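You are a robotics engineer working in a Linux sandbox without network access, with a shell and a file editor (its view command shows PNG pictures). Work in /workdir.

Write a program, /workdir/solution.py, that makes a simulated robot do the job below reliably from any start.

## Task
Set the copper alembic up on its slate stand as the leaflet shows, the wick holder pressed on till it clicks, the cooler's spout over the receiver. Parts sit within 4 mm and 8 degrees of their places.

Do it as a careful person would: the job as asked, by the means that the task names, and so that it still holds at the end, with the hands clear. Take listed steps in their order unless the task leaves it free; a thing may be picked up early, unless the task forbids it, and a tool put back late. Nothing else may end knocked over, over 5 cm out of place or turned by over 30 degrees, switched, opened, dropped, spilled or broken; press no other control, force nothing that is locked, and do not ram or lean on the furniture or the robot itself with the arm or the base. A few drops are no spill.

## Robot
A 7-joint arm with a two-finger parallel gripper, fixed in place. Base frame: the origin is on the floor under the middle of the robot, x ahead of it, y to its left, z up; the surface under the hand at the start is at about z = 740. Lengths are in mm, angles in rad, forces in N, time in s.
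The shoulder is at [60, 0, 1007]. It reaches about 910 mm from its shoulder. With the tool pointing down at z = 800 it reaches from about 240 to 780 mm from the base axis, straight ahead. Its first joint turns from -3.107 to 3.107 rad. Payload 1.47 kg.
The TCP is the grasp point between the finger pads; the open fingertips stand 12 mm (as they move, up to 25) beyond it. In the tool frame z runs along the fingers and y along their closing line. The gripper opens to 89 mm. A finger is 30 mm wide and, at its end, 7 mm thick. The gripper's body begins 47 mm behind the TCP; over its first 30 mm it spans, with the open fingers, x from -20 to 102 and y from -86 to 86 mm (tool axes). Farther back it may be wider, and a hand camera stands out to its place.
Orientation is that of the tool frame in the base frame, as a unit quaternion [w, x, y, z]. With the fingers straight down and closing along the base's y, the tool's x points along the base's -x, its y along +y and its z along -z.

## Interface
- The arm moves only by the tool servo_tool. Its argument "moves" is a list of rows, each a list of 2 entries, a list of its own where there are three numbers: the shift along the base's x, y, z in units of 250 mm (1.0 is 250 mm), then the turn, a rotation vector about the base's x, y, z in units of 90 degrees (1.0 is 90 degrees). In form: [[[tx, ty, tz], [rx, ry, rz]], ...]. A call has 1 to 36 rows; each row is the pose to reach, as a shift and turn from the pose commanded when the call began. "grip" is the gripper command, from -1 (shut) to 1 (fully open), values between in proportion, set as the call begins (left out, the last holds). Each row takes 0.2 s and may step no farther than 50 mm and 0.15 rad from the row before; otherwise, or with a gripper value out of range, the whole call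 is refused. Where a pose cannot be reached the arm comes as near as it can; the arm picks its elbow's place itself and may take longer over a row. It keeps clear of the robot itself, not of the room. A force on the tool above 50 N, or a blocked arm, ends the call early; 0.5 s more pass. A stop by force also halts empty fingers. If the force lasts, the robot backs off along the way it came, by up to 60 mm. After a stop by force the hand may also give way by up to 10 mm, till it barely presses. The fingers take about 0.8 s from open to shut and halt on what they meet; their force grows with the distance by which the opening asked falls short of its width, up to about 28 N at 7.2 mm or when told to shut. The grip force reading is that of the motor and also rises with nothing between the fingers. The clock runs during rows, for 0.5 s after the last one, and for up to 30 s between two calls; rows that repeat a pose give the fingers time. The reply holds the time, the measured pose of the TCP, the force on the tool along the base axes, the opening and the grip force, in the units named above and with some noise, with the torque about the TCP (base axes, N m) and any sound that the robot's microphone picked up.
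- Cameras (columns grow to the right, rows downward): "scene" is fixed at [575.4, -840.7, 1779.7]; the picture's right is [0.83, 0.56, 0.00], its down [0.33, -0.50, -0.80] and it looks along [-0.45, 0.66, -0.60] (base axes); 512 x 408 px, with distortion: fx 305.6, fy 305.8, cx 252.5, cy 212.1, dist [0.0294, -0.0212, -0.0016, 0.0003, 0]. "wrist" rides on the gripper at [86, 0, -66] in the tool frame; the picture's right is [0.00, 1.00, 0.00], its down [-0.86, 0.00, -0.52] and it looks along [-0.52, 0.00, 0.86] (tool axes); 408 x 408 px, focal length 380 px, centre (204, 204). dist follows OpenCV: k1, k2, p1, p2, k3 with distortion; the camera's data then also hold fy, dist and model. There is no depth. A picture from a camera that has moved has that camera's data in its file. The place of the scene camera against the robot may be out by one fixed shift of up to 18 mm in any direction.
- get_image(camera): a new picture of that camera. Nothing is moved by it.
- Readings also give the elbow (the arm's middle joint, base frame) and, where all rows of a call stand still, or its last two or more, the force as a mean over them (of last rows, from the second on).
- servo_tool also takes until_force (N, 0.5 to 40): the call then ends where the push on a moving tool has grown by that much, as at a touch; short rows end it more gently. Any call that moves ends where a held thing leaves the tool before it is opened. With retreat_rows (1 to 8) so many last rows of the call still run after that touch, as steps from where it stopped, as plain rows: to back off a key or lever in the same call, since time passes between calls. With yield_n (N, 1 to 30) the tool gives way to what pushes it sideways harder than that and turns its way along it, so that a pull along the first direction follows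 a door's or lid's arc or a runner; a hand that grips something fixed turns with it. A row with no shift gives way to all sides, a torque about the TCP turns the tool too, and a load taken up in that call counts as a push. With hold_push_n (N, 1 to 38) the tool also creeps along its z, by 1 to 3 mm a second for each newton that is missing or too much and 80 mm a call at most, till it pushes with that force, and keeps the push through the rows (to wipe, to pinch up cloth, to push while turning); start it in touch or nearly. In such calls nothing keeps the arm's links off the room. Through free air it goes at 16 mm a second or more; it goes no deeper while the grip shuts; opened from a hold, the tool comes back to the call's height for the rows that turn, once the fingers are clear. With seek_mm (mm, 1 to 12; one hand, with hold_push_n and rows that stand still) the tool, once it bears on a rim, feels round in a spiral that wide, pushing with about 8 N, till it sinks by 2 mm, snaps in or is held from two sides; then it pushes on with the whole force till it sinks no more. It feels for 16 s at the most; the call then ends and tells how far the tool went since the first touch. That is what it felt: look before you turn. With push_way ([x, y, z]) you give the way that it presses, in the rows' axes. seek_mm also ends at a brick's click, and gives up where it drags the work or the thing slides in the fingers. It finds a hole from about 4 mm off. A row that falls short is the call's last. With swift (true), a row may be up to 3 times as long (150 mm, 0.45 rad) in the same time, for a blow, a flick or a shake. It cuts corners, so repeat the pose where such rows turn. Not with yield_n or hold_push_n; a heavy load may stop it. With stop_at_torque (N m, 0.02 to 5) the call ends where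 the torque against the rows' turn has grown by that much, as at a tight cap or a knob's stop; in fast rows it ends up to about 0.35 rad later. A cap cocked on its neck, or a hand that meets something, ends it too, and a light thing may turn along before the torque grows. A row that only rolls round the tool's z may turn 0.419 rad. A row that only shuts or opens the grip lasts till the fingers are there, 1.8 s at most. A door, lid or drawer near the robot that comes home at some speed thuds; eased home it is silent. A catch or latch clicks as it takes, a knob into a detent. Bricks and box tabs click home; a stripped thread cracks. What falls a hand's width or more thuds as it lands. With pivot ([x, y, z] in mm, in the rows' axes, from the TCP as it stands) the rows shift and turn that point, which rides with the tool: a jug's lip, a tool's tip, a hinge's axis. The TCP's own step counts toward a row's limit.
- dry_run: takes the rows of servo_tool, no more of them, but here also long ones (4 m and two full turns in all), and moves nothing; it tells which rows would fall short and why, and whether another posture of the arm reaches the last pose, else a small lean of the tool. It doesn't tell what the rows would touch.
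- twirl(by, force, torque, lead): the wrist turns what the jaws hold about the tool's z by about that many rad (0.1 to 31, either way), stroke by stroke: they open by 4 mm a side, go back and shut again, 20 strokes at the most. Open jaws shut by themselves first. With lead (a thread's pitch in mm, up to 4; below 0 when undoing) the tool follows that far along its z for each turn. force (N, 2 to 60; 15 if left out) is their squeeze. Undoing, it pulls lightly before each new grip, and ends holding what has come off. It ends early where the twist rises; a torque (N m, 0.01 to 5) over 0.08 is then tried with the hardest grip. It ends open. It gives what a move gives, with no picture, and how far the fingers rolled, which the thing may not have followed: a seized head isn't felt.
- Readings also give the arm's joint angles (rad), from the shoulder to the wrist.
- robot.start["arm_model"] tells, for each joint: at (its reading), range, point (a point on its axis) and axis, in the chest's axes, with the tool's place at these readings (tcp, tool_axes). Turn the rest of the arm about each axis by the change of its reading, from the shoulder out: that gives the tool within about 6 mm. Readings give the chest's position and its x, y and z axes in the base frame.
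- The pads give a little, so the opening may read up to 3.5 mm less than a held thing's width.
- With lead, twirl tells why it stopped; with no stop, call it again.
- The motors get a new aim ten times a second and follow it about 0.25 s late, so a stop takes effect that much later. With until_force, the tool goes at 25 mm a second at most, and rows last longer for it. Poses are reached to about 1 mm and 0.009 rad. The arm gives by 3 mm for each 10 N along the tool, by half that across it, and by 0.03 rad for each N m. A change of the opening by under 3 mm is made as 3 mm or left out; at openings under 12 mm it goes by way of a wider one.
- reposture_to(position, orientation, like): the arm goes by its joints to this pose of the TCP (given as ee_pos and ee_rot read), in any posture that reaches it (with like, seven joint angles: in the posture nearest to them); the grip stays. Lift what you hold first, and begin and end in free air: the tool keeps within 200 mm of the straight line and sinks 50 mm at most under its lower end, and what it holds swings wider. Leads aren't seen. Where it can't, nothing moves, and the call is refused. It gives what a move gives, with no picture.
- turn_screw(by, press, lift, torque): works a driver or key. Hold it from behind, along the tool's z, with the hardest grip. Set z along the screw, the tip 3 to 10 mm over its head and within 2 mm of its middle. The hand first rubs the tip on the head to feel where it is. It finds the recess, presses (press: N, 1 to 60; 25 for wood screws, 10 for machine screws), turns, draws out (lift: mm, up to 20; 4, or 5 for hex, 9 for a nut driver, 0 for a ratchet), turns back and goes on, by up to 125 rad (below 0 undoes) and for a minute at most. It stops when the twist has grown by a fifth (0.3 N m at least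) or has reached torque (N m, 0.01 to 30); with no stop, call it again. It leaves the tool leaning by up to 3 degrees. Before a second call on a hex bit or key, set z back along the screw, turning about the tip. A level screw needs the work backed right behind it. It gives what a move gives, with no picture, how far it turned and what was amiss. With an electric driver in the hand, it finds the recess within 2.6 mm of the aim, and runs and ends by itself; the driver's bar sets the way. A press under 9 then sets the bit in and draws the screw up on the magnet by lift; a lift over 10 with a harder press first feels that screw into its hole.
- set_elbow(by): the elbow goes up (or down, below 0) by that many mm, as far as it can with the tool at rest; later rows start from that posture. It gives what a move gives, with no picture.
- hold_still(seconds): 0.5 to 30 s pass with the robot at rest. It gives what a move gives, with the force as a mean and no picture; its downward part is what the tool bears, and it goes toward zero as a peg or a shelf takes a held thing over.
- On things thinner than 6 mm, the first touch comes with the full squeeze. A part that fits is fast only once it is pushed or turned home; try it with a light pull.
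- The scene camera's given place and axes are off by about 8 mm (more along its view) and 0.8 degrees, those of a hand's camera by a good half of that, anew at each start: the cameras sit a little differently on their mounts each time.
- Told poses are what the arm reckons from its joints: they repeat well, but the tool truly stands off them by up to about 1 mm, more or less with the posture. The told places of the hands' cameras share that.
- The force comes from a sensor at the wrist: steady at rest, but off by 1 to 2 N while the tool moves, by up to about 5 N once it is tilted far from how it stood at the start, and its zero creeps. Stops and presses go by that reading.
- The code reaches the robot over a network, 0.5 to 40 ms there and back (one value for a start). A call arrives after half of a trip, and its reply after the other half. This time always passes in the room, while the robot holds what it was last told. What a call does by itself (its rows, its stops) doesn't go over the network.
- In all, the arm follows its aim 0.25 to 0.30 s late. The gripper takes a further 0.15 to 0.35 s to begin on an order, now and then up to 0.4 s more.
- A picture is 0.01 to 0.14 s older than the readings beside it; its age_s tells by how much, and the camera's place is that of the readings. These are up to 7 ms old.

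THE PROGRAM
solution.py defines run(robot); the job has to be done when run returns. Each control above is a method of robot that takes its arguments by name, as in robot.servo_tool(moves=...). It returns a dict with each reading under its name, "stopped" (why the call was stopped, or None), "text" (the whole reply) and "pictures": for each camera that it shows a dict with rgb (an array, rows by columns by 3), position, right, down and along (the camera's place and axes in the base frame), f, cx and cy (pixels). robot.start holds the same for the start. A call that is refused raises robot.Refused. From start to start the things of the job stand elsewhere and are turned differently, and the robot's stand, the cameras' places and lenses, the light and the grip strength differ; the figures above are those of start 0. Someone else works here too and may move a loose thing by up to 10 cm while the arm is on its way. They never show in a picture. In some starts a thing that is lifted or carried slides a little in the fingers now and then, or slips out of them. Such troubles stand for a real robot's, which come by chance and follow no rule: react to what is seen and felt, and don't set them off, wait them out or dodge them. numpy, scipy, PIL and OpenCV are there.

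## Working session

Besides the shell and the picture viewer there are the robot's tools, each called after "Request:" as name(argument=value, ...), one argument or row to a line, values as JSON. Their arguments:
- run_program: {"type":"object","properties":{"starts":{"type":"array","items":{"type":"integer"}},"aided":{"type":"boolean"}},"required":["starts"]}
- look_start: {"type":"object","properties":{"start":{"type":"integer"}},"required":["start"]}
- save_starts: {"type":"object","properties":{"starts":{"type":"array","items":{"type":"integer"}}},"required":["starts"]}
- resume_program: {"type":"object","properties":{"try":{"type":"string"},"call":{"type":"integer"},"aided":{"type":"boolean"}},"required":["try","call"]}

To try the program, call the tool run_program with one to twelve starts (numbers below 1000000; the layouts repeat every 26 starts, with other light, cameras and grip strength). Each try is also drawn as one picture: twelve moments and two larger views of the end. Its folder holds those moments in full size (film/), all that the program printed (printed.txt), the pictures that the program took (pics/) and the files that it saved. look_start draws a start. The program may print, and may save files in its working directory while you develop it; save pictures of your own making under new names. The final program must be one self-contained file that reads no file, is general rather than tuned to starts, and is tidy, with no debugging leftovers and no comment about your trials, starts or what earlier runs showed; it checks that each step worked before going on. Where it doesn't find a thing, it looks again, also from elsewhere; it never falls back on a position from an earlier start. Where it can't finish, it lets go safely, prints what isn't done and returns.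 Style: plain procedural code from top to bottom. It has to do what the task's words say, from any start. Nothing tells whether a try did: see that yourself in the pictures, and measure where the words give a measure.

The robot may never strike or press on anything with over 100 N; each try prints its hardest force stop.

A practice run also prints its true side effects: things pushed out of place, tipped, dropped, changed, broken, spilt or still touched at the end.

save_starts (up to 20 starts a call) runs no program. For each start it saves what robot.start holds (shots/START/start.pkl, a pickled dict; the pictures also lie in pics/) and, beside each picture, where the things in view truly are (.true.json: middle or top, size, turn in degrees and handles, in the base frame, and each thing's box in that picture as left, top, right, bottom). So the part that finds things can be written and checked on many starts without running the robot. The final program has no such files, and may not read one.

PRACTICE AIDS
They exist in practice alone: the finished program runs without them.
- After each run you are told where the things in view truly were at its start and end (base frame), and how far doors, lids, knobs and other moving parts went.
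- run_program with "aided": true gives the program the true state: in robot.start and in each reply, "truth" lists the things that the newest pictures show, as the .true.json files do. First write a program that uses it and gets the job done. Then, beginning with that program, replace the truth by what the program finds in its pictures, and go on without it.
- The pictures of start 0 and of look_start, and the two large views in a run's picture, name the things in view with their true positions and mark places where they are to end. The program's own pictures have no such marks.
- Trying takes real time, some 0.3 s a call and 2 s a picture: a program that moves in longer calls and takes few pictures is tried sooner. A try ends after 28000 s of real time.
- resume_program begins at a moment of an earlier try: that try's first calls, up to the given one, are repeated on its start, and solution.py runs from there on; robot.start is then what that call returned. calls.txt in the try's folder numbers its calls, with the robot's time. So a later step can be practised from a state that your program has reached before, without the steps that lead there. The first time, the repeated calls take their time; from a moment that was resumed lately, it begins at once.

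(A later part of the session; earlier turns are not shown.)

```bash
cd /workdir && cat src/30_see.py src/35_find.py
```

```text
# ---------------------------------------------------------------- pictures

def told_pose(picture):
    axes = np.c_[picture["right"], picture["down"], picture["along"]]
    return pose(picture["position"], Rotation.from_matrix(axes).as_rotvec())


def make_view(picture):
    """A wrist picture with its colour gradients and the pose that the tool had."""
    rgb = picture["rgb"].astype(np.float32) / 255
    tool = told_pose(picture) @ np.linalg.inv(job.mount)
    tool[:3, 3] = job.tool[:3, 3]
    mix = np.array([[0.33, 0.33, 0.33], [2.0, -2.0, 0], [0.75, 0.75, -1.5]], np.float32)
    channels = cv2.GaussianBlur(rgb @ mix.T, (0, 0), 0.7)
    level = cv2.GaussianBlur(channels[..., 0], (0, 0), 4)[..., None] + 0.08
    view = SimpleNamespace(rgb=rgb, f=picture["f"], middle=np.array([picture["cx"], picture["cy"]]) - 0.5,
                           across=cv2.Scharr(channels, -1, 1, 0) / (32 * level),
                           downward=cv2.Scharr(channels, -1, 0, 1) / (32 * level),
                           tool=tool, opening=job.opening)
    view.open = open_pixels(view)
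    return view


def camera_of(view):
    return view.tool @ job.mount @ job.mount_error


def project(view, points):
    """Pixel places and depths of points."""
    camera = camera_of(view)
    local = (points - camera[:3, 3]) @ camera[:3, :3]
    depth = np.maximum(local[..., 2], 1)
    return view.middle + view.f * local[..., :2] / depth[..., None], depth


def sample(image, pixels):
    flat = pixels.reshape(-1, 2).astype(np.float32)
    padded = np.resize(flat, (len(flat) // 512 + 1, 512, 2)) if len(flat) else np.zeros((1, 1, 2), np.float32)
    values = cv2.remap(image, padded, None, cv2.INTER_LINEAR)
    return values.reshape((-1,) + image.shape[2:])[:len(flat)].reshape(pixels.shape[:-1] + image.shape[2:])


def open_pixels(view):
    """1 where the picture shows the room, 0 on the fingers and along its border."""
    mask = np.zeros(view.rgb.shape[:2], np.uint8)
    mask[3:-3, 3:-3] = 1
    tip, half = fingertip(view.opening), view.opening / 2
    for side in (-1, 1):
        for thick, ahead, behind in ((8, 1, 14), (15, -11, 60)):
            corners = np.stack(combinations([-17, 17], side * np.array([half - 1.2, half + thick]),
                                            [tip + ahead, tip - behind]), 1)
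            pixels = project(view, carry(view.tool, corners))[0]
            cv2.fillConvexPoly(mask, cv2.convexHull(np.rint(pixels).astype(np.int32)), 0)
    return mask


def edge_strength(across, downward, nx, ny):
    """From 0 to 1, how clearly the colour gradients show an edge with the normal (nx, ny)."""
    crossing, lengthwise = across * nx + downward * ny, across * ny - downward * nx
    crossing, lengthwise = (np.sqrt(np.einsum("...c,...c->...", g, g)) for g in (crossing, lengthwise))
    strength = np.maximum(crossing - 0.7 * lengthwise, 0)
    return strength / (strength + 0.06)


def edge_evidence(thing, T, view, others, reach, most=260):
    """For the model's edge points in a view: the edge strength along each point's normal, in half
    pixels up to reach either way, and how many pixels a shift of each point moves its edge."""
    camera = camera_of(view)
    eye = camera[:3, 3]
    points, planes = visible_edges(thing, carry(np.linalg.inv(T), eye))
    every = np.linspace(0, len(points) - 1, min(most, len(points))).astype(int)
    points, planes = carry(T, points[every]), planes[every] @ T[:3, :3].T
    pixels, depth = project(view, points)
    keep = sample(view.open, pixels) > 0
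    for other, at in others:
        back = np.linalg.inv(at)
        keep[keep] = ~is_hidden(other, carry(back, points[keep] + 0.7 * planes[keep]), carry(back, eye))
    points, planes, pixels, depth = points[keep], planes[keep], pixels[keep], depth[keep]
    flat = planes @ camera[:3, :2]
    normals = unit(flat)
    probes = pixels[:, None] + np.arange(-2 * reach, 2 * reach + 1)[:, None] / 2 * normals[:, None]
    nx, ny = (normals[:, None, k, None].astype(np.float32) for k in (0, 1))
    strength = edge_strength(sample(view.across, probes), sample(view.downward, probes), nx, ny)
    gain = planes * (view.f / depth / np.linalg.norm(flat, axis=1))[:, None]
    return SimpleNamespace(points=points, gain=gain, strength=strength, pixels=pixels, normals=normals)


def rigid_gain(evidence, pivot):
    """Pixels by which each edge moves for a small shift and turn about the pivot."""
    return np.c_[evidence.gain, np.cross(evidence.points - pivot, evidence.gain)]


def nearest_peaks(strength, spread):
    """Offset in pixels and strength of the likeliest edge along each normal."""
    middle = strength.shape[1] // 2
    before, here, after = strength[:, :-2], strength[:, 1:-1], strength[:, 2:]
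    offsets = (np.arange(1, 2 * middle) - middle) / 2
    merit = here * ((here >= before) & (here > after)) * np.exp(-0.5 * (offsets / spread) ** 2)
    rows, best = np.arange(len(here)), merit.argmax(1)
    a, b, c = before[rows, best], here[rows, best], after[rows, best]
    return offsets[best] + np.clip((c - a) / (2 * np.maximum(2 * b - a - c, 1e-6)), -0.5, 0.5) / 2, merit[rows, best]


def best_guess(strength, gain, spread, start):
    """The step, within about spread of start, that lays the edges on the strongest gradients."""
    random = np.random.default_rng(0)
    middle = strength.shape[1] // 2
    rows = np.arange(len(strength))[:, None] * strength.shape[1]
    mean, covariance = start, np.diag(spread ** 2)
    for blur in (4.0, 3.0, 2.0, 1.5, 1.0, 0.7):
        soft = cv2.GaussianBlur(strength, (0, 0), sigmaX=blur, sigmaY=0.01)
        soft -= soft.mean(1, keepdims=True)
        soft[:, [0, -1]] = 0
        steps = random.multivariate_normal(mean, covariance, 300, method="eigh")
        steps[0] = mean
        columns = np.clip(2 * gain @ steps.T + middle + 0.5, 0, 2 * middle).astype(int)
        merit = soft.ravel()[rows + columns].mean(0) - 0.002 * (((steps - start) / spread) ** 2).sum(1)
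        elite = steps[np.argsort(-merit)[:25]]
        mean, covariance = elite[:8].mean(0), 1.2 * np.cov(elite.T) + np.diag((0.04 * spread) ** 2)
    return mean


def least_squares(strength, gain, spread, start, width):
    """The step that best lays the edges on their nearest peaks, held loosely to start."""
    offsets, merit = nearest_peaks(strength, width)
    step = np.zeros(len(spread))
    for _ in range(4):
        weights = merit / (1 + ((offsets - gain @ step) / (0.45 * width)) ** 2) ** 2 * 0.5
        step = np.linalg.solve(gain.T @ (gain * weights[:, None]) + np.diag(spread ** -2.0),
                               gain.T @ (weights * offsets) + start / spread ** 2)
    return step


def edge_support(strength):
    """How much stronger the gradient is on the model's edges than beside them."""
    middle = strength.shape[1] // 2
    if len(strength) < 15:
        return 0.0
    return float((strength[:, middle - 1:middle + 2].max(1) - 0.6 * strength.mean(1)).mean())


def fit(thing, T, views, spread, others=(), axes=None, about=None, rounds=(10, 6, -2, -1.5, -1.2)):
    """Fits a model's pose to the edges in the views. The pose may change by about spread (three
    shifts, three turns, along the given axes and about the given point of the model). A round is a search
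    so many pixels wide or, when negative, a fine adjustment. Returns the pose and its edge support."""
    about = thing.middle if about is None else about
    start, spread = T, np.maximum(np.array(spread, float), 1e-5)
    basis = np.kron(np.eye(2), np.eye(3) if axes is None else axes)
    for k, width in enumerate(rounds):
        pivot = carry(T, about)
        evidence = [edge_evidence(thing, T, view, others, max(width, 4), 140 if width > 0 else 320) for view in views]
        strength = np.concatenate([e.strength for e in evidence])
        if len(strength) < 15:
            return T, 0.0
        gain = np.concatenate([rigid_gain(e, pivot) for e in evidence]) @ basis
        if width > 0:
            step = best_guess(strength, gain, spread * (1 if k == 0 else 0.5), np.zeros(6))
        else:
            home = np.r_[carry(start, about) - pivot, turn_between(T, start)] @ basis
            step = least_squares(strength, gain, spread, home, -width)
        T = nudged(T, basis @ step, pivot)
    return T, edge_support(np.concatenate([edge_evidence(thing, T, view, others, 4).strength for view in views]))


def calibrate(sightings, rounds):
    """Fits the camera's seat on the hand together with the poses of things that stood still, each given as
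    (model, pose, views, spread). Returns their poses."""
    poses = [T for _, T, _, _ in sightings]
    spread = np.maximum(np.concatenate([[4, 4, 9, 0.008, 0.008, 0.008]] + [s[3] for s in sightings]), 1e-4)
    for k, width in enumerate(rounds):
        strength, gain, home = [], [], np.zeros(len(spread))
        for n, (thing, start, views, _) in enumerate(sightings):
            pivot, own = carry(poses[n], thing.middle), slice(6 * n + 6, 6 * n + 12)
            home[own] = np.r_[carry(start, thing.middle) - pivot, turn_between(poses[n], start)]
            for view in views:
                evidence = edge_evidence(thing, poses[n], view, (), max(width, 4), 150 if width > 0 else 500)
                camera = camera_of(view)
                rows = np.zeros((len(evidence.points), len(spread)))
                rows[:, :6] = -rigid_gain(evidence, camera[:3, 3]) @ np.kron(np.eye(2), camera[:3, :3])
                rows[:, own] = rigid_gain(evidence, pivot)
                strength.append(evidence.strength)
                gain.append(rows)
        strength, gain = np.concatenate(strength), np.concatenate(gain)
        if width > 0:
            step = best_guess(strength, gain, spread * 0.7 ** k, 0 * home)
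        else:
            home[:6] = -np.r_[job.mount_error[:3, 3], turn_between(np.eye(4), job.mount_error)]
            step = least_squares(strength, gain, spread, home, -width)
        job.mount_error = job.mount_error @ pose(step[:3], step[3:6])
        poses = [nudged(T, step[6 * n + 6:6 * n + 12], carry(T, sightings[n][0].middle)) for n, T in enumerate(poses)]
    return poses
# ---------------------------------------------------------------- finding things

def others_than(*names):
    """The things, as (model, pose), whose places are known."""
    return [(THINGS[name], T) for name, T in job.poses.items() if name not in names]


def hiders(name):
    """The known things that may stand between the camera and the named one."""
    return others_than(name, "board", "leaflet")


def soft_step(value, width):
    return np.clip(value / width, -1, 1)


def colour_maps(view):
    """For each of COLOURS, from -1 to 1, how much each pixel looks like it; the slate counts as grey."""
    rgb = cv2.GaussianBlur(view.rgb, (0, 0), 0.6)
    level = np.log(rgb / job.slate_colour + 0.12)
    red, yellow, light = level[..., 0] - level[..., 1], level[..., 1] - level[..., 2], level.mean(2)
    coppery = red - 0.45 * yellow
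    busy = cv2.GaussianBlur(np.sqrt((view.across ** 2 + view.downward ** 2).sum(2)), (0, 0), 2)
    busy = cv2.morphologyEx(busy - np.median(busy), cv2.MORPH_CLOSE, np.ones((13, 13), np.uint8))
    busy = cv2.morphologyEx(busy, cv2.MORPH_OPEN, np.ones((9, 9), np.uint8))
    glare = np.where(rgb[..., 1] > 0.92, 0, -1)
    maps = [np.maximum(glare, np.minimum(soft_step(coppery - 0.12, 0.06), soft_step(red - 0.27, 0.06))),
            np.maximum(glare, np.minimum(soft_step(0.2 - coppery, 0.06), soft_step(yellow - 0.5, 0.08))),
            soft_step(-yellow - 0.03, 0.17).clip(-0.4),
            soft_step(busy - 0.045, 0.03).clip(-0.5) / 2,
            np.minimum(soft_step(-0.4 - light, 0.15), soft_step(0.4 - red, 0.06)).clip(-0.4)]
    return (np.stack(maps, -1) * view.open[..., None]).astype(np.float16)


def edge_maps(view):
    """For eight directions of the edge normal: how much stronger such an edge is near each pixel than around it."""
    maps = []
    for turn in np.arange(8) * np.pi / 8:
        strength = edge_strength(view.across, view.downward, float(np.cos(turn)), float(np.sin(turn))) * view.open
        maps.append(cv2.GaussianBlur(strength, (0, 0), 1.3) - 0.7 * cv2.GaussianBlur(strength, (0, 0), 6))
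    return np.stack(maps, -1).astype(np.float16)


def fill_hull(mask, view, points):
    pixels, depth = project(view, points.reshape(-1, 3))
    if depth.min() > 20:
        cv2.fillConvexPoly(mask, cv2.convexHull(np.rint(pixels).astype(np.int32)), 1)


def blank_out(views, things):
    """Takes the pixels that the things explain out of the views' colour maps."""
    for view in views:
        covered, slate = np.zeros((2,) + view.open.shape, np.uint8)
        for thing, T in things:
            pixel, depth = project(view, carry(T, thing.middle))
            if np.abs(pixel - view.middle).max() > 260 + 1.5 * view.f * thing.size / depth or thing is BOARD:
                continue
            for shape in thing.pieces:
                if shape.kind == "slab":
                    corners = carry(T, np.stack(combinations(*zip(shape.low - 2, shape.high + 2)), 1))
                    fill_hull(slate if thing is STAND else covered, view, corners)
                    continue
                for row in range(0, len(shape.skin) - 1, 3):
                    fill_hull(covered, view, carry(T, shape.skin[row:row + 4]))
        view.colours[cv2.dilate(covered, np.ones((3, 3), np.uint8)) > 0] = 0
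        bluish = view.colours[..., COLOURS.index("bluish")]
        bluish[(slate > 0) & (bluish > 0) & (bluish < 0.95)] = 0


def looked_up(maps, view, points, channels):
    pixels = np.clip(project(view, points)[0] + 0.5, 0, len(maps) - 1).astype(int)
    return maps[pixels[..., 1], pixels[..., 0], channels].astype(np.float32)


def colour_match(thing, poses, views, every=1):
    """For each pose: the area over which the thing's colours are seen where it would show them, less the
    area where they are not, as a share of its usual area."""
    used = np.flatnonzero(thing.colours >= 0)[::every]
    colours = thing.colours[used]
    weights = thing.areas[used] * np.where(colours == thing.colour, 1, 2)
    dots = carry(poses, thing.dots[used])
    area, looks = np.zeros((2, len(poses)))
    for view in views:
        toward = unit(camera_of(view)[:3, 3] - carry(poses, thing.middle))
        facing = np.maximum(np.einsum("hi,hij->hj", toward, poses[:, :3, :3]) @ thing.normals[used].T, 0) * weights
        values = looked_up(view.colours, view, dots, colours)
        area += (facing * values).sum(1)
        looks += 0.3 + 0.7 * (values != 0).mean(1)
    return 4 * area / (looks * weights.sum())


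@functools.cache
def outline_table(name):
    """A round part's edge points and their normals, as seen from 31 angles off its axis."""
    thing = model(*(shape for shape in PARTS[name].pieces if shape.kind == "turned"))
    table = []
    for angle in np.linspace(0.02, np.pi - 0.02, 31):
        edges = np.hstack(visible_edges(thing, thing.middle + 330 * np.array([np.sin(angle), 0, np.cos(angle)])))
        table.append(edges[np.linspace(0, len(edges) - 1, 70).astype(int)])
    return np.array(table)


def edge_match(name, poses, views):
    """For each pose: how well a round part's edges lie on edges of the views."""
    total = np.zeros(len(poses))
    for view in views:
        camera = camera_of(view)
        toward = np.einsum("hi,hij->hj", unit(camera[:3, 3] - carry(poses, PARTS[name].middle)), poses[:, :3, :3])
        edges = outline_table(name)[np.rint(np.arccos(toward[:, 2]) * 30 / np.pi).astype(int)]
        facing = poses @ pose(turn=np.arctan2(toward[:, 1], toward[:, 0])[:, None] * UP)
        normals = edges[..., 3:] @ (np.swapaxes(facing[:, :3, :3], 1, 2) @ camera[:3, :2])
        ways = np.rint(np.arctan2(normals[..., 1], normals[..., 0]) * 8 / np.pi).astype(int) % 8
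        total += looked_up(view.edges, view, carry(facing, edges[..., :3]), ways).mean(1)
    return total / len(views)


def outline_contrast(thing, poses, views, margin):
    """For each pose: how much paler the pictures are just inside the top outline of a slab than just outside."""
    shape = thing.pieces[0]
    top = np.flatnonzero((shape.crease[:, 2] == shape.high[2]) & (shape.crease[:, 1] < 150))
    top = top[::len(top) // 28]
    outward = margin * unit(shape.crease_normal[top] * [1, 1, 0])
    inner, outer = carry(poses, shape.crease[top] - outward), carry(poses, shape.crease[top] + outward)
    total, count = np.zeros((2, len(poses)))
    for view in views:
        light = np.log(cv2.GaussianBlur(view.rgb, (0, 0), 1) + 0.03) @ np.array([1, -1, 1], np.float32)
        light = cv2.morphologyEx(light, cv2.MORPH_CLOSE, np.ones((5, 5), np.uint8))
        light[view.open == 0] = np.nan
        step = looked_up(light[..., None], view, inner, 0) - looked_up(light[..., None], view, outer, 0)
        total += np.nansum(step.clip(-0.25, 0.25), 1) / 0.25
        count += np.isfinite(step).sum(1)
    return total / (count + 6 * np.sqrt(len(views)))


def find_slab(thing, poses, views, shade):
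    """Of the poses and their neighbours, the one where a slab stands out most, darker (shade -1) or
    lighter (1) than what is round it; and how clearly it does, up to 1."""
    rough = shade * np.concatenate([outline_contrast(thing, some, views, 14)
                                    for some in np.array_split(poses, 1 + len(poses) // 5000)])
    found = []
    for _ in range(8):
        best = poses[rough.argmax()]
        rough[np.linalg.norm(poses[:, :3, 3] - best[:3, 3], axis=1) < 25] = -1
        for reach, margin in ((14, 8), (8, 4)):
            x, y, turn = combinations(*[np.linspace(-reach, reach, 9)] * 3)
            near = pose(best[:3, 3] + np.c_[x, y, 0 * x], turn[:, None] / thing.size * UP) @ shifted(best, -best[:3, 3])
            contrast = shade * outline_contrast(thing, near, views, margin)
            best = near[contrast.argmax()]
        found.append((best, contrast.max()))
    return max(found, key=lambda slab: slab[1])


def ground_under(points):
    """Height of the table, the board, the slate or its rings under the points."""
    height = np.full(points.shape[:-1], job.table)
    for name in ("board", "stand"):
        local, shape = carry(np.linalg.inv(job.poses[name]), points)[..., :2], THINGS[name].pieces[0]
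        height[((local > shape.low[:2]) & (local < shape.high[:2])).all(-1)] = job.poses[name][2, 3] + shape.high[2]
    on_slate = height > job.poses["stand"][2, 3] + 1
    for shape in STAND.pieces[1:4]:
        radius, (outer, top) = np.linalg.norm(local[on_slate] - shape.at[:2], axis=-1), shape.corners.max(0)
        height[on_slate] += (top - SLATE) * ((radius > shape.corners[0, 0]) & (radius < outer))
    return height


def resting_poses(thing, guesses):
    """Poses on the ground from rows of: x and y of the middle, lift, and two components of the lean."""
    poses = pose(guesses[:, :3] * [1, 1, 0], np.c_[guesses[:, 3:], 0 * guesses[:, 0]]) @ pose(-thing.middle)
    dots = carry(poses, thing.dots[:260:3])
    return shifted(poses, ((ground_under(dots) - dots[..., 2]).max(1) + guesses[:, 2])[:, None] * UP)


def views_of(point, views, margin, most):
    """The nearest views that show the point well inside their open pixels, slanted ones first."""
    ranked = []
    for view in views:
        pixels, depth = project(view, point + margin * np.r_[np.eye(3), -np.eye(3)])
        share = sample(view.open, pixels).mean()
        steep = angle_between(camera_of(view)[:3, 3] - point, UP) < 0.3
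        if share > 0.6 and depth.min() > 30:
            ranked.append((depth.mean() / share ** 2 * (1 + 0.4 * steep), len(ranked), view))
    return [view for _, _, view in sorted(ranked)[:most]]


def colour_spots(colour, views, centre, reach):
    """Places on the table, within reach of the centre, where the views agree on a patch of the colour."""
    x, y = np.meshgrid(np.arange(-540, 541, 5.0), np.arange(-225, 341, 5.0))
    ground = carry(job.poses["board"], np.c_[x.ravel(), y.ravel(), 0 * x.ravel()])
    ground[:, 2] = ground_under(ground)
    votes, seen = np.zeros((2, 2, len(ground)))
    for view in views:
        maps = view.colours.astype(np.float32)
        found = cv2.medianBlur(maps[..., COLOURS.index(colour)].clip(0), 3)
        found = cv2.dilate(found, np.ones((11, 11), np.uint8)) if colour == "bluish" else found
        found = np.sqrt(cv2.GaussianBlur(found, (0, 0), 6))
        clear = cv2.GaussianBlur(np.abs(maps).max(2), (0, 0), 6)
        for k, height in enumerate((12, 28)):
            pixels = project(view, ground + height * UP)[0]
            votes[k] += sample(found, pixels)
            seen[k] += sample(clear, pixels)
    share = (votes / (seen + 1)).max(0).reshape(x.shape)
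    share = cv2.GaussianBlur(share, (0, 0), 2) - cv2.GaussianBlur(share, (0, 0), 12)
    peaks = np.flatnonzero((share == ndimage.maximum_filter(share, 9)) & (share > 0.04))
    peaks = peaks[np.linalg.norm((ground[peaks] - centre)[:, :2], axis=1) < reach]
    peaks = peaks[distance_to(ground[peaks] + 20 * UP, others_than()) > 3]
    return ground[peaks[np.argsort(-share.ravel()[peaks])][:8]]


def likely_poses(name, spot, views):
    """Up to four differently turned resting poses near the spot that match the views best."""
    thing = PARTS[name]
    leans = [(0, 0)] + [(lean, heading) for lean, count in ((26, 7), (58, 10), (90, 14), (118, 10))
                        for heading in np.arange(count) * 360 / count]
    leans = leaning(*np.radians(leans).T)[:, :2]
    i, x, y = combinations(np.arange(len(leans)), *[np.linspace(-1, 1, 5) * min(0.6 * thing.size, 20)] * 2)
    guesses = np.c_[spot[0] + x, spot[1] + y, 0 * x, leans[i]].reshape(len(leans), -1, 5)
    match = colour_match(thing, resting_poses(thing, guesses.reshape(-1, 5)), views, 3).reshape(len(leans), -1)
    if match.max() < 0.06:
        return []
    guesses, match = guesses[np.arange(len(leans)), match.argmax(1)], match.max(1)
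    guesses, random = guesses[np.r_[0, 0, 1 + np.argsort(-match[1:])]], np.random.default_rng(0)
    for scale, kept in ((1.2, 30), (1.0, 24), (0.7, 14), (0.5, 10), (0.35, 8), (0.2, 8)):
        guesses = guesses[:kept]
        tries = guesses[:, None] + random.normal(size=(kept, 36, 5)) * [4.5, 4.5, 1, 0.15, 0.15] * scale
        tries[:, 0], tries[:2, :, 3:] = guesses, 0
        poses = resting_poses(thing, tries.reshape(-1, 5))
        match = edge_match(name, poses, views) + 0.2 * colour_match(thing, poses, views, 3).clip(max=0.9)
        match = match.reshape(kept, -1) - 0.001 * tries[..., 2] ** 2 - (np.hypot(tries[..., 3], tries[..., 4]) > 2.4)
        order = np.r_[0, 1, 2 + np.argsort(-match[2:].max(1))]
        guesses, match = tries[order, match.argmax(1)[order]], match.max(1)[order]
    match[:2] *= 1.2
    chosen = []
    for T in resting_poses(thing, guesses[np.argsort(-match)][:(match > 0.7 * match.max()).sum()]):
        if all(angle_between(T[:3, 2], other[:3, 2]) > 0.15 for other in chosen):
            chosen.append(T)
    return chosen[:4]


def judge(name, T, views, spread, **options):
    """Fits a part's pose from T; returns it with its merit, which is about 1 where the part truly is."""
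    thing = THINGS[name]
    T, support = fit(thing, T, views, spread, hiders(name), **options)
    return T, 2 * support + 0.25 * min(colour_match(thing, T[None], views)[0], 0.9)


def with_spout_found(T, views):
    """The cooler's pose turned about its axis to where the pictures show the spout."""
    poses = T @ spins(120)
    return poses[colour_match(SPOUT, poses, views).argmax()]


def has_room(name, T):
    """Whether a part can be at the pose without reaching into a known thing; the pipe's ends may."""
    dots = PARTS[name].pieces[0].centres if name == "pipe" else PARTS[name].dots
    return (distance_to(carry(T, dots), others_than(name)) < -4).mean() < 0.04


def offer(name, T, views):
    """(merit, name, pose) for a loose part near the pose T; one that stands upright is the likelier."""
    upright = tilt_of(T) < 0.5
    lean = 0 if upright else 0.08
    spread = [2, 2, 2, 0.03, 0.02, 0.02] if name == "pipe" else [2.5, 2.5, 2, lean, lean, 0.1 * (name == "cooler")]
    T, merit = judge(name, T, views, spread, axes=T[:3, :3], rounds=(7, -2, -1.5, -1.2))
    return merit + 0.05 * upright, name, T


def offers_at(spot, names, views):
    """(merit, name, pose) for those of the parts that may be at the spot."""
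    views = views_of(spot + 20 * UP, views, 28, 4)
    offers = []
    for name in names if len(views) > 1 else ():
        for T in likely_poses(name, spot, views):
            offers.append(offer(name, with_spout_found(T, views) if name == "cooler" else T, views))
    return offers


def paint(views):
    """Works out the views' colour and edge maps, less what the known things explain."""
    for view in views:
        view.colours, view.edges = colour_maps(view), edge_maps(view)
    blank_out(views, others_than())


def pipe_offers(views):
    """(merit, name, pose) for the pipe however it lies. Its slanted stretch is laid between two points at
    which the views agree on copper, and the pipe is rolled about that stretch."""
    thing, centres = PARTS["pipe"], PARTS["pipe"].pieces[0].centres[::4]
    corner, count = job.poses["board"] @ pose([-540, -225, -8]), np.array([217, 114, 66])
    share = np.zeros(count, np.float32)
    layer = carry(corner, 5.0 * np.stack(combinations(range(count[0]), range(count[1]), [0]), 1))
    for level in range(count[2]):
        votes = np.array([looked_up(view.colours, view, layer + 5 * level * UP, COLOURS.index("copper"))
                          for view in views])
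        share[..., level] = (votes.sum(0) / ((votes != 0).sum(0) + 1.5)).reshape(count[:2])
    points = 5.0 * np.argwhere(share > 0.45)
    points = np.random.default_rng(0).permutation(points[distance_to(carry(corner, points), others_than()) > 0])[:300]
    i, j = np.nonzero(np.abs(np.linalg.norm(points[:, None] - points, axis=2) - PIPE_SLANT_LENGTH) < 3)
    ways = points[j] - points[i]
    laid = pose(points[i], leaning(angle_between(ways, UP), np.arctan2(ways[:, 1], ways[:, 0])))
    poses = (laid[:, None] @ (spins(36) @ np.linalg.inv(PIPE_SLANT))).reshape(-1, 4, 4)
    match = np.zeros(len(poses))
    for centre in centres:
        match += ndimage.map_coordinates(share, carry(poses, centre).T / 5, order=1, cval=-1)
    poses, offers = corner @ poses[np.argsort(-match)[:2000]], []
    for _ in range(14):
        near = views_of(carry(poses[0], thing.middle), views, 40, 4) if len(poses) else []
        if len(near) > 1:
            T = fit(thing, poses[0], near, [6, 6, 6, 0.1, 0.1, 0.1], hiders("pipe"), rounds=(20, 10, 6, -2))[0]
            offers.append(offer("pipe", T, near))
        traced = carry(poses, centres)
        poses = poses[np.abs(traced - traced[:1]).max((1, 2)) > 7]
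    return offers


def accept(offers, enough, views):
    """Notes the poses of the best offers that have enough merit and don't clash."""
    for merit, name, T in sorted(offers, key=lambda found: -found[0]):
        if merit >= enough and name not in job.poses and has_room(name, T):
            job.poses[name] = T
            blank_out(views, [(PARTS[name], T)])


def find_parts(names, views, centre, reach):
    """Searches the views for the named parts around a centre and notes the poses of those it finds."""
    for name in names:
        job.poses.pop(name, None)
    paint(views)
    if "pipe" in names:
        accept([offer("pipe", job.poses["posts"] @ PIPE_ON_BOARD, views)], LIKELY, views)
    tried, offers = [], []
    for enough in (0.85, 0.75, LIKELY):
        for colour, group in LOOKALIKES[:4 if enough > 0.8 else 5]:
            wanted = [name for name in group if name in names and name not in job.poses]
            for spot in colour_spots(colour, views, centre, reach) if wanted else ():
                new = [n for n in wanted if all(m != n or np.linalg.norm(spot - old) > 8 for m, old in tried)]
                tried += [(name, spot) for name in new]
                offers += offers_at(spot, new, views)
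            accept(offers, enough, views)
    if "pipe" in names and "pipe" not in job.poses:
        accept(pipe_offers(views), LIKELY, views)
```

```bash
cd /workdir && cat src/40_arm.py src/45_move.py
```

```text
# ---------------------------------------------------------------- arm and hand geometry

def arm_frames(q):
    """Tool pose, joint axes and joint points for each row of joint angles."""
    arm = job.arm
    R = np.tile(job.chest[:3, :3], (len(q), 1, 1))
    t = np.tile(job.chest[:3, 3], (len(q), 1))
    axes, points = np.zeros((2, len(q), 7, 3))
    for j in range(7):
        K = np.cross(np.eye(3), arm.axis[j])
        angle = (q[:, j] - arm.at[j])[:, None, None]
        axes[:, j], points[:, j] = R @ arm.axis[j], R @ arm.point[j] + t
        R = R @ (np.eye(3) + np.sin(angle) * K + (1 - np.cos(angle)) * (K @ K))
        t = points[:, j] - R @ arm.point[j]
    T = np.tile(np.eye(4), (len(q), 1, 1))
    T[:, :3, :3], T[:, :3, 3] = R @ arm.tool_axes.T, R @ arm.tcp + t
    return T, axes, points


def solve_arm(tools, near=None):
    """Joint angles for tool poses, elbow up or close to near, and whether each pose is reached."""
    goal, along = tools[:, :3, 3], tools[:, :3, 2]
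    low, high = job.arm.range.T + [[0.1], [-0.1]]
    low[3] = STRAIGHT_ELBOW
    if near is None:
        wrist = goal - 200 * along - job.shoulder
        q = np.tile([0, 0.1, 0, 1.9, 0, 1.1, 0], (len(tools), 1))
        q[:, 0] = np.arctan2(wrist[:, 1], wrist[:, 0])
    else:
        q = np.broadcast_to(near, (len(tools), 7)).copy()
    rounds = 24 if near is None else 10
    for k in range(rounds):
        T, axes, points = arm_frames(q)
        z = T[:, :3, 2]
        error = np.c_[(goal - T[:, :3, 3]) / 300, np.cross(z, along)]
        swing = axes - (axes * z[:, None]).sum(2, keepdims=True) * z[:, None]
        J = np.concatenate([np.cross(axes, T[:, None, :3, 3] - points) / 300, swing], 2)
        Jt = J.transpose(0, 2, 1)
        pull = -q * [0, 0, 0.4, 0, 0.1, 0, 0] * (near is None and k < rounds - 6)
        rest = error[..., None] - Jt @ pull[..., None]
        step = pull + (J @ np.linalg.solve(Jt @ J + 1e-3 * np.eye(6), rest))[..., 0]
        step *= np.minimum(1, 0.4 / (np.abs(step).max(1, keepdims=True) + 1e-9))
        q[:, :6] = np.clip(q + step, low, high)[:, :6]
    T = arm_frames(q)[0]
    x = tools[:, :3, 0]
    q[:, 6] += np.arctan2((x * T[:, :3, 1]).sum(1), (x * T[:, :3, 0]).sum(1))
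    miss = np.linalg.norm(goal - T[:, :3, 3], axis=1) + 200 * angle_between(T[:, :3, 2], along)
    reached = (miss < 1.5) & (np.abs(q[:, 6]) < high[6] - 0.1)
    q[:, 6] = np.clip(q[:, 6], low[6], high[6])
    return q, reached


def fingertip(opening):
    """How far the fingertips stand beyond the TCP; the fingers swing on 55 mm links."""
    return np.sqrt(55.0 ** 2 - (opening / 2 - 8.9) ** 2) - 30


def hand_balls(opening):
    """Balls (x, y, z, radius) in the tool frame that fill the fingers, and the rest of the hand."""
    tip, half = fingertip(opening), opening / 2
    fingers = [(x, half + 3.5, tip - back, 3.5) for x in (-12, -6, 0, 6, 12) for back in (3.5, 9, 16, 24, 32)]
    fingers += [(x, half + out, tip, 0) for x in (-15, 0, 15) for out in (0, 7)]
    fingers += [(x, half, tip - back, 0) for x in (-15, 15) for back in (7, 14, 22)]
    fingers += [(x, half + 7.5, tip - back, 7) for x in (-8, 0, 8) for back in (18, 28, 38)]
    links = [(half + 15, 52), (half + 24, 64), (min(half + 41, 75), 77), (min(half + 31, 60), 90), (half / 2 + 10, 64)]
    fingers += [(x, y, tip - back, 10) for x in (-6, 6) for y, back in links]
    fingers += [(x, -y, z, r) for x, y, z, r in fingers]
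    body = [(x, y, -58, 11) for x in (-11, 11) for y in (-40, -20, 0, 20, 40)]
    body += [(0, y, z, r) for z, r, wide in ((-85, 30, 20), (-115, 36, 12)) for y in (-wide, wide)]
    body += [(0, 0, z, r) for z, r in ((-145, 42), (-180, 42), (-215, 46), (-248, 46))]
    body += [(x, y, z, 13) for x, z in ((40, -60), (50, -75), (52, -88), (36, -98)) for y in (-14, 14)]
    body += [(-44, y, z, 11) for y in (-5, 5) for z in (-91, -108)]
    body += [(91, 0, -78, 20)]
    return np.array(fingers), np.array(body, float)


def distance_to(points, things, with_table=True):
    """Distance from each point to the table or the nearest thing; beyond 60 mm it may be told too small."""
    flat = points.reshape(-1, 3)
    nearest = flat[:, 2] - job.table if with_table else np.full(len(flat), 500.0)
    for thing, T in things:
        local = (flat - T[:3, 3]) @ T[:3, :3]
        rough = np.sqrt(((local - thing.middle) ** 2).sum(1)) - thing.size
        near = np.flatnonzero(rough < nearest)
        far = rough[near] > 100
        nearest[near[far]] = rough[near[far]]
        near = near[~far]
        for shape in thing.pieces if len(near) else ():
            nearest[near] = np.minimum(nearest[near], gap_to(shape, local[near]))
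    return nearest.reshape(points.shape[:-1])


def hand_room(tools, opening, obstacles, with_table=True, roughly=False):
    """Smallest gap between the hand and the obstacles; the hand's body keeps a margin of its own.
    Roughly, only the fingers' edges and the outermost balls count."""
    fingers, body = hand_balls(opening)
    balls = np.r_[fingers, body + [0, 0, 0, job.margin]]
    if roughly:
        edges = (balls[:, 3] == 0) & (balls[:, 2] > fingertip(opening) - 1)
        balls = balls[edges | (balls[:, 3] > 20) | (np.abs(balls[:, 0]) > 30) | (np.abs(balls[:, 1]) > opening / 2 + 30)]
    return (distance_to(carry(tools, balls[:, :3]), obstacles, with_table) - balls[:, 3]).min(-1)


def load_room(tools, obstacles):
    """Smallest gap between the hand, with what it holds, and the obstacles."""
    room = hand_room(tools, job.opening, obstacles)
    if job.held:
        room = np.minimum(room, distance_to(carry(tools @ job.in_hand, PARTS[job.held].dots[::2]), obstacles).min(1))
    return room


def arm_room(q, obstacles):
    """Smallest gap between the arm's links and the obstacles or the robot's mast, less a margin for the
    elbow's freedom."""
    _, axes, points = arm_frames(q)
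    wrist, elbow = points[:, 4], points[:, 3]
    bend = wrist - 190 * axes[:, 4]
    links = [wrist, (2 * wrist + bend) / 3, (wrist + 2 * bend) / 3, bend, (bend + elbow) / 2, elbow,
             (elbow + job.shoulder) / 2, wrist + 30 * axes[:, 5], wrist - 30 * axes[:, 5]]
    links = np.stack(links, 1)
    to_mast = np.linalg.norm(links[..., :2] - MAST, axis=2) - [110, 105, 95, 85, 85, 85, 0, 0, 0]
    return np.minimum(distance_to(links, obstacles) - 65, to_mast).min(1)


def clear_of_robot(tools):
    """Whether the hand keeps away from the robot's own column and mast."""
    points = carry(tools, [(0, 0, 0), (93, 0, -83), (0, 0, -120), (0, 0, -248)])[..., :2]
    to_column, to_mast = (np.linalg.norm(points - axis, axis=2).min(1) for axis in (job.shoulder[:2], MAST))
    return (to_column > 165) & (to_mast > 125)
# ---------------------------------------------------------------- moving

def take_readings(reply, aim=None):
    """Notes a reply's readings and the pose that the arm is now told to hold; raises Slipped if the part is gone."""
    w, x, y, z = reply["ee_rot"]
    job.tool = pose(reply["ee_pos"], Rotation.from_quat([x, y, z, w]).as_rotvec())
    job.aim = job.tool if aim is None or off_by(aim) > 12 else aim
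    job.q = np.array(reply["joint angles"], float)
    job.opening = reply["opening"]
    job.force = np.array(reply["wrist_force"], float)
    heard = reply["text"].partition("heard:")[2].partition("\n")[0]
    job.clicked |= "snap" in heard or "click" in heard
    if job.held and (job.opening < job.grip_width - 6 or "left the tool" in reply["text"]):
        name, job.held = job.held, None
        job.poses[name] = job.tool @ job.in_hand
        raise Slipped(f"the {name} slipped out of the fingers")
    return reply


def servo(poses, **options):
    """One call that leads the tool through the poses."""
    shifts = (poses[:, :3, 3] - job.aim[:3, 3]) / 250
    turns = turn_between(job.aim, poses) / (np.pi / 2)
    reply = job.robot.servo_tool(moves=[[s.tolist(), t.tolist()] for s, t in zip(shifts, turns)], **options)
    aim = poses[-1]
    if reply["stopped"]:
        corners = np.r_[job.aim[None], poses]
        line = np.concatenate([straight(a, b, 0.2) for a, b in zip(corners, corners[1:])])
        aim = line[np.linalg.norm(line[:, :3, 3] - reply["ee_pos"], axis=1).argmin()]
    return take_readings(reply, aim)


def straight(start, end, stride=40.0):
    """Poses along the straight way from start to end, one for each row."""
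    shift, turn = end[:3, 3] - start[:3, 3], turn_between(start, end)
    count = int(np.clip(np.ceil(max(np.linalg.norm(shift) / stride, np.linalg.norm(turn) / 0.12)), 1, 34))
    share = np.arange(1, count + 1)[:, None] / count
    return pose(start[:3, 3] + share * shift, share * turn) @ shifted(start, -start[:3, 3])


def glide(goal, stride=40.0, **options):
    return servo(straight(job.aim, goal, stride), **options)


def bear_down(force, by_way_of=(), **options):
    """Pushes straight down for a few seconds, with so much more force than the free hand reads; the tool
    meanwhile goes through the given poses and back."""
    push = float(np.clip(force + job.tare[2], 1, 38))
    rows = [*by_way_of] + [job.aim] * max(11 - len(by_way_of), 3)
    servo(np.stack(rows), hold_push_n=push, push_way=[0, 0, -1], **options)
    job.aim = shifted(job.tool, -GIVE * (job.force - job.tare))


def ease_off():
    """Takes the push off what the hand bears on. A stop at the least force leaves the arm slack where it stands;
    drawn back under load, it would drag the part sideways."""
    if job.force[2] > job.tare[2] + 3:
        glide(shifted(job.aim, -4 * UP), 0.5, until_force=0.5)
        job.aim = job.tool
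    glide(shifted(job.aim, (job.tool[2, 3] - job.aim[2, 3]) * UP))


def off_by(goal):
    return np.linalg.norm(goal[:3, 3] - job.tool[:3, 3]) + 100 * np.linalg.norm(turn_between(job.tool, goal))


def set_opening(opening):
    return servo(job.aim[None], grip=float(np.clip(2 * opening / FULL_OPENING - 1, -1, 1)))


def joint_path(corners):
    """Joint angles along straight joint moves through the corners, a row's length apart."""
    path = [corners[0][None]]
    for a, b in zip(corners, corners[1:]):
        T = arm_frames(np.linspace(a, b, 13))[0]
        shift = np.linalg.norm(np.diff(T[:, :3, 3], axis=0), axis=1).max()
        turn = np.linalg.norm(turn_between(T[:-1], T[1:]), axis=1).max()
        count = int(np.ceil(12 * max(shift / 36, turn / 0.125, 1e-3)))
        path.append(np.linspace(a, b, count + 1)[1:])
    return np.concatenate(path)


def clearance_of(path, obstacles):
    """How near hand, load and arm come to things along a path; close to its ends only coming nearer counts."""
    path = np.r_[path, (path[1:] + path[:-1]) / 2]
    tools = arm_frames(path)[0]
    room = np.minimum(load_room(tools, obstacles), arm_room(path, obstacles) + 20)
    counts = np.ones(len(path), bool)
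    for end in (0, len(path) // 2):
        counts &= room < room[end] - 2 + 0.15 * np.linalg.norm(tools[:, :3, 3] - tools[end, :3, 3], axis=1)
    return room[counts].min(initial=25) if clear_of_robot(tools).sum() >= len(path) - 2 else 0


def route(goal_q):
    """Corners of the shortest roomy one of some joint paths that rise, cross over and come down; or None."""
    obstacles = others_than()
    ends = np.stack([job.q, goal_q])
    tools = arm_frames(ends)[0]
    outward = unit((tools[:, :3, 3] - job.shoulder) * [1, 1, 0])
    routes = [list(ends)]
    for height in (0, 35, 70, 120, 180, 250, 330):
        rise = (tools[:, 2, 3].max() + height - tools[:, 2, 3])[:, None] * UP
        begun = solve_arm(shifted(tools, np.minimum(rise / 2, 70)), ends)[0]
        above = solve_arm(shifted(tools, rise), begun)[0]
        routes += [[job.q, *above, goal_q], [job.q, begun[0], *above, begun[1], goal_q]]
        for inward in (90, 200):
            drawn_in = solve_arm(shifted(tools, rise - inward * outward), begun)[0]
            routes += [[job.q, *drawn_in, goal_q], [job.q, begun[0], *drawn_in, begun[1], goal_q],
                       [job.q, above[0], *drawn_in, above[1], goal_q]]
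    paths = [joint_path(corners) for corners in routes]
    places = [arm_frames(path)[0][:, :3, 3] for path in paths]
    lengths = [np.linalg.norm(np.diff(p, axis=0), axis=1).sum() + p[:, 2].max() + 20 * len(corners)
               for p, corners in zip(places, routes)]
    best, least = None, np.inf
    for i in np.argsort(lengths):
        clearance = clearance_of(paths[i], obstacles) if lengths[i] < least else 0
        if clearance > 4 and lengths[i] + 6000 / clearance - 240 < least:
            best, least = routes[i], lengths[i] + 6000 / clearance - 240
            job.narrow = clearance
    if best and job.narrow < 12:
        note("narrow route", job.narrow)
    return best


def swing_to(goal, goal_q):
    """Moves by the joints to a pose, or along the same way by rows where that is refused."""
    x, y, z, w = Rotation.from_matrix(goal[:3, :3]).as_quat().tolist()
    try:
        reply = job.robot.reposture_to(position=goal[:3, 3].tolist(), orientation=[w, x, y, z], like=goal_q.tolist())
        take_readings(reply, None if reply["stopped"] else goal)
    except job.robot.Refused:
        poses = arm_frames(joint_path([job.q, goal_q])[1:])[0]
        poses[-1] = goal
        for rows in np.array_split(poses, 1 + len(poses) // 16):
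            reply = servo(np.r_[straight(job.aim, rows[0]), rows[1:]][:36])
            if reply["stopped"] or off_by(rows[-1]) > 8:
                return False
    return not reply["stopped"] and off_by(goal) < 8


def travel(goal, goal_q):
    """Goes to a tool pose through free air; tells whether it got there."""
    for _ in range(2):
        corners = route(goal_q)
        if corners is None:
            return False
        stops = [corners[0]]
        for corner in corners[1:]:
            change = np.abs(corner - stops[-1])
            if change.max() > 0.03:
                stops.extend(np.linspace(stops[-1], corner, 2 + int(change[:6].max() / 1.1))[1:])
        legs = [(arm_frames(q[None])[0][0], q) for q in stops[1:-1]] + [(goal, goal_q)]
        if all(swing_to(*leg) for leg in legs):
            return True
    return False
```

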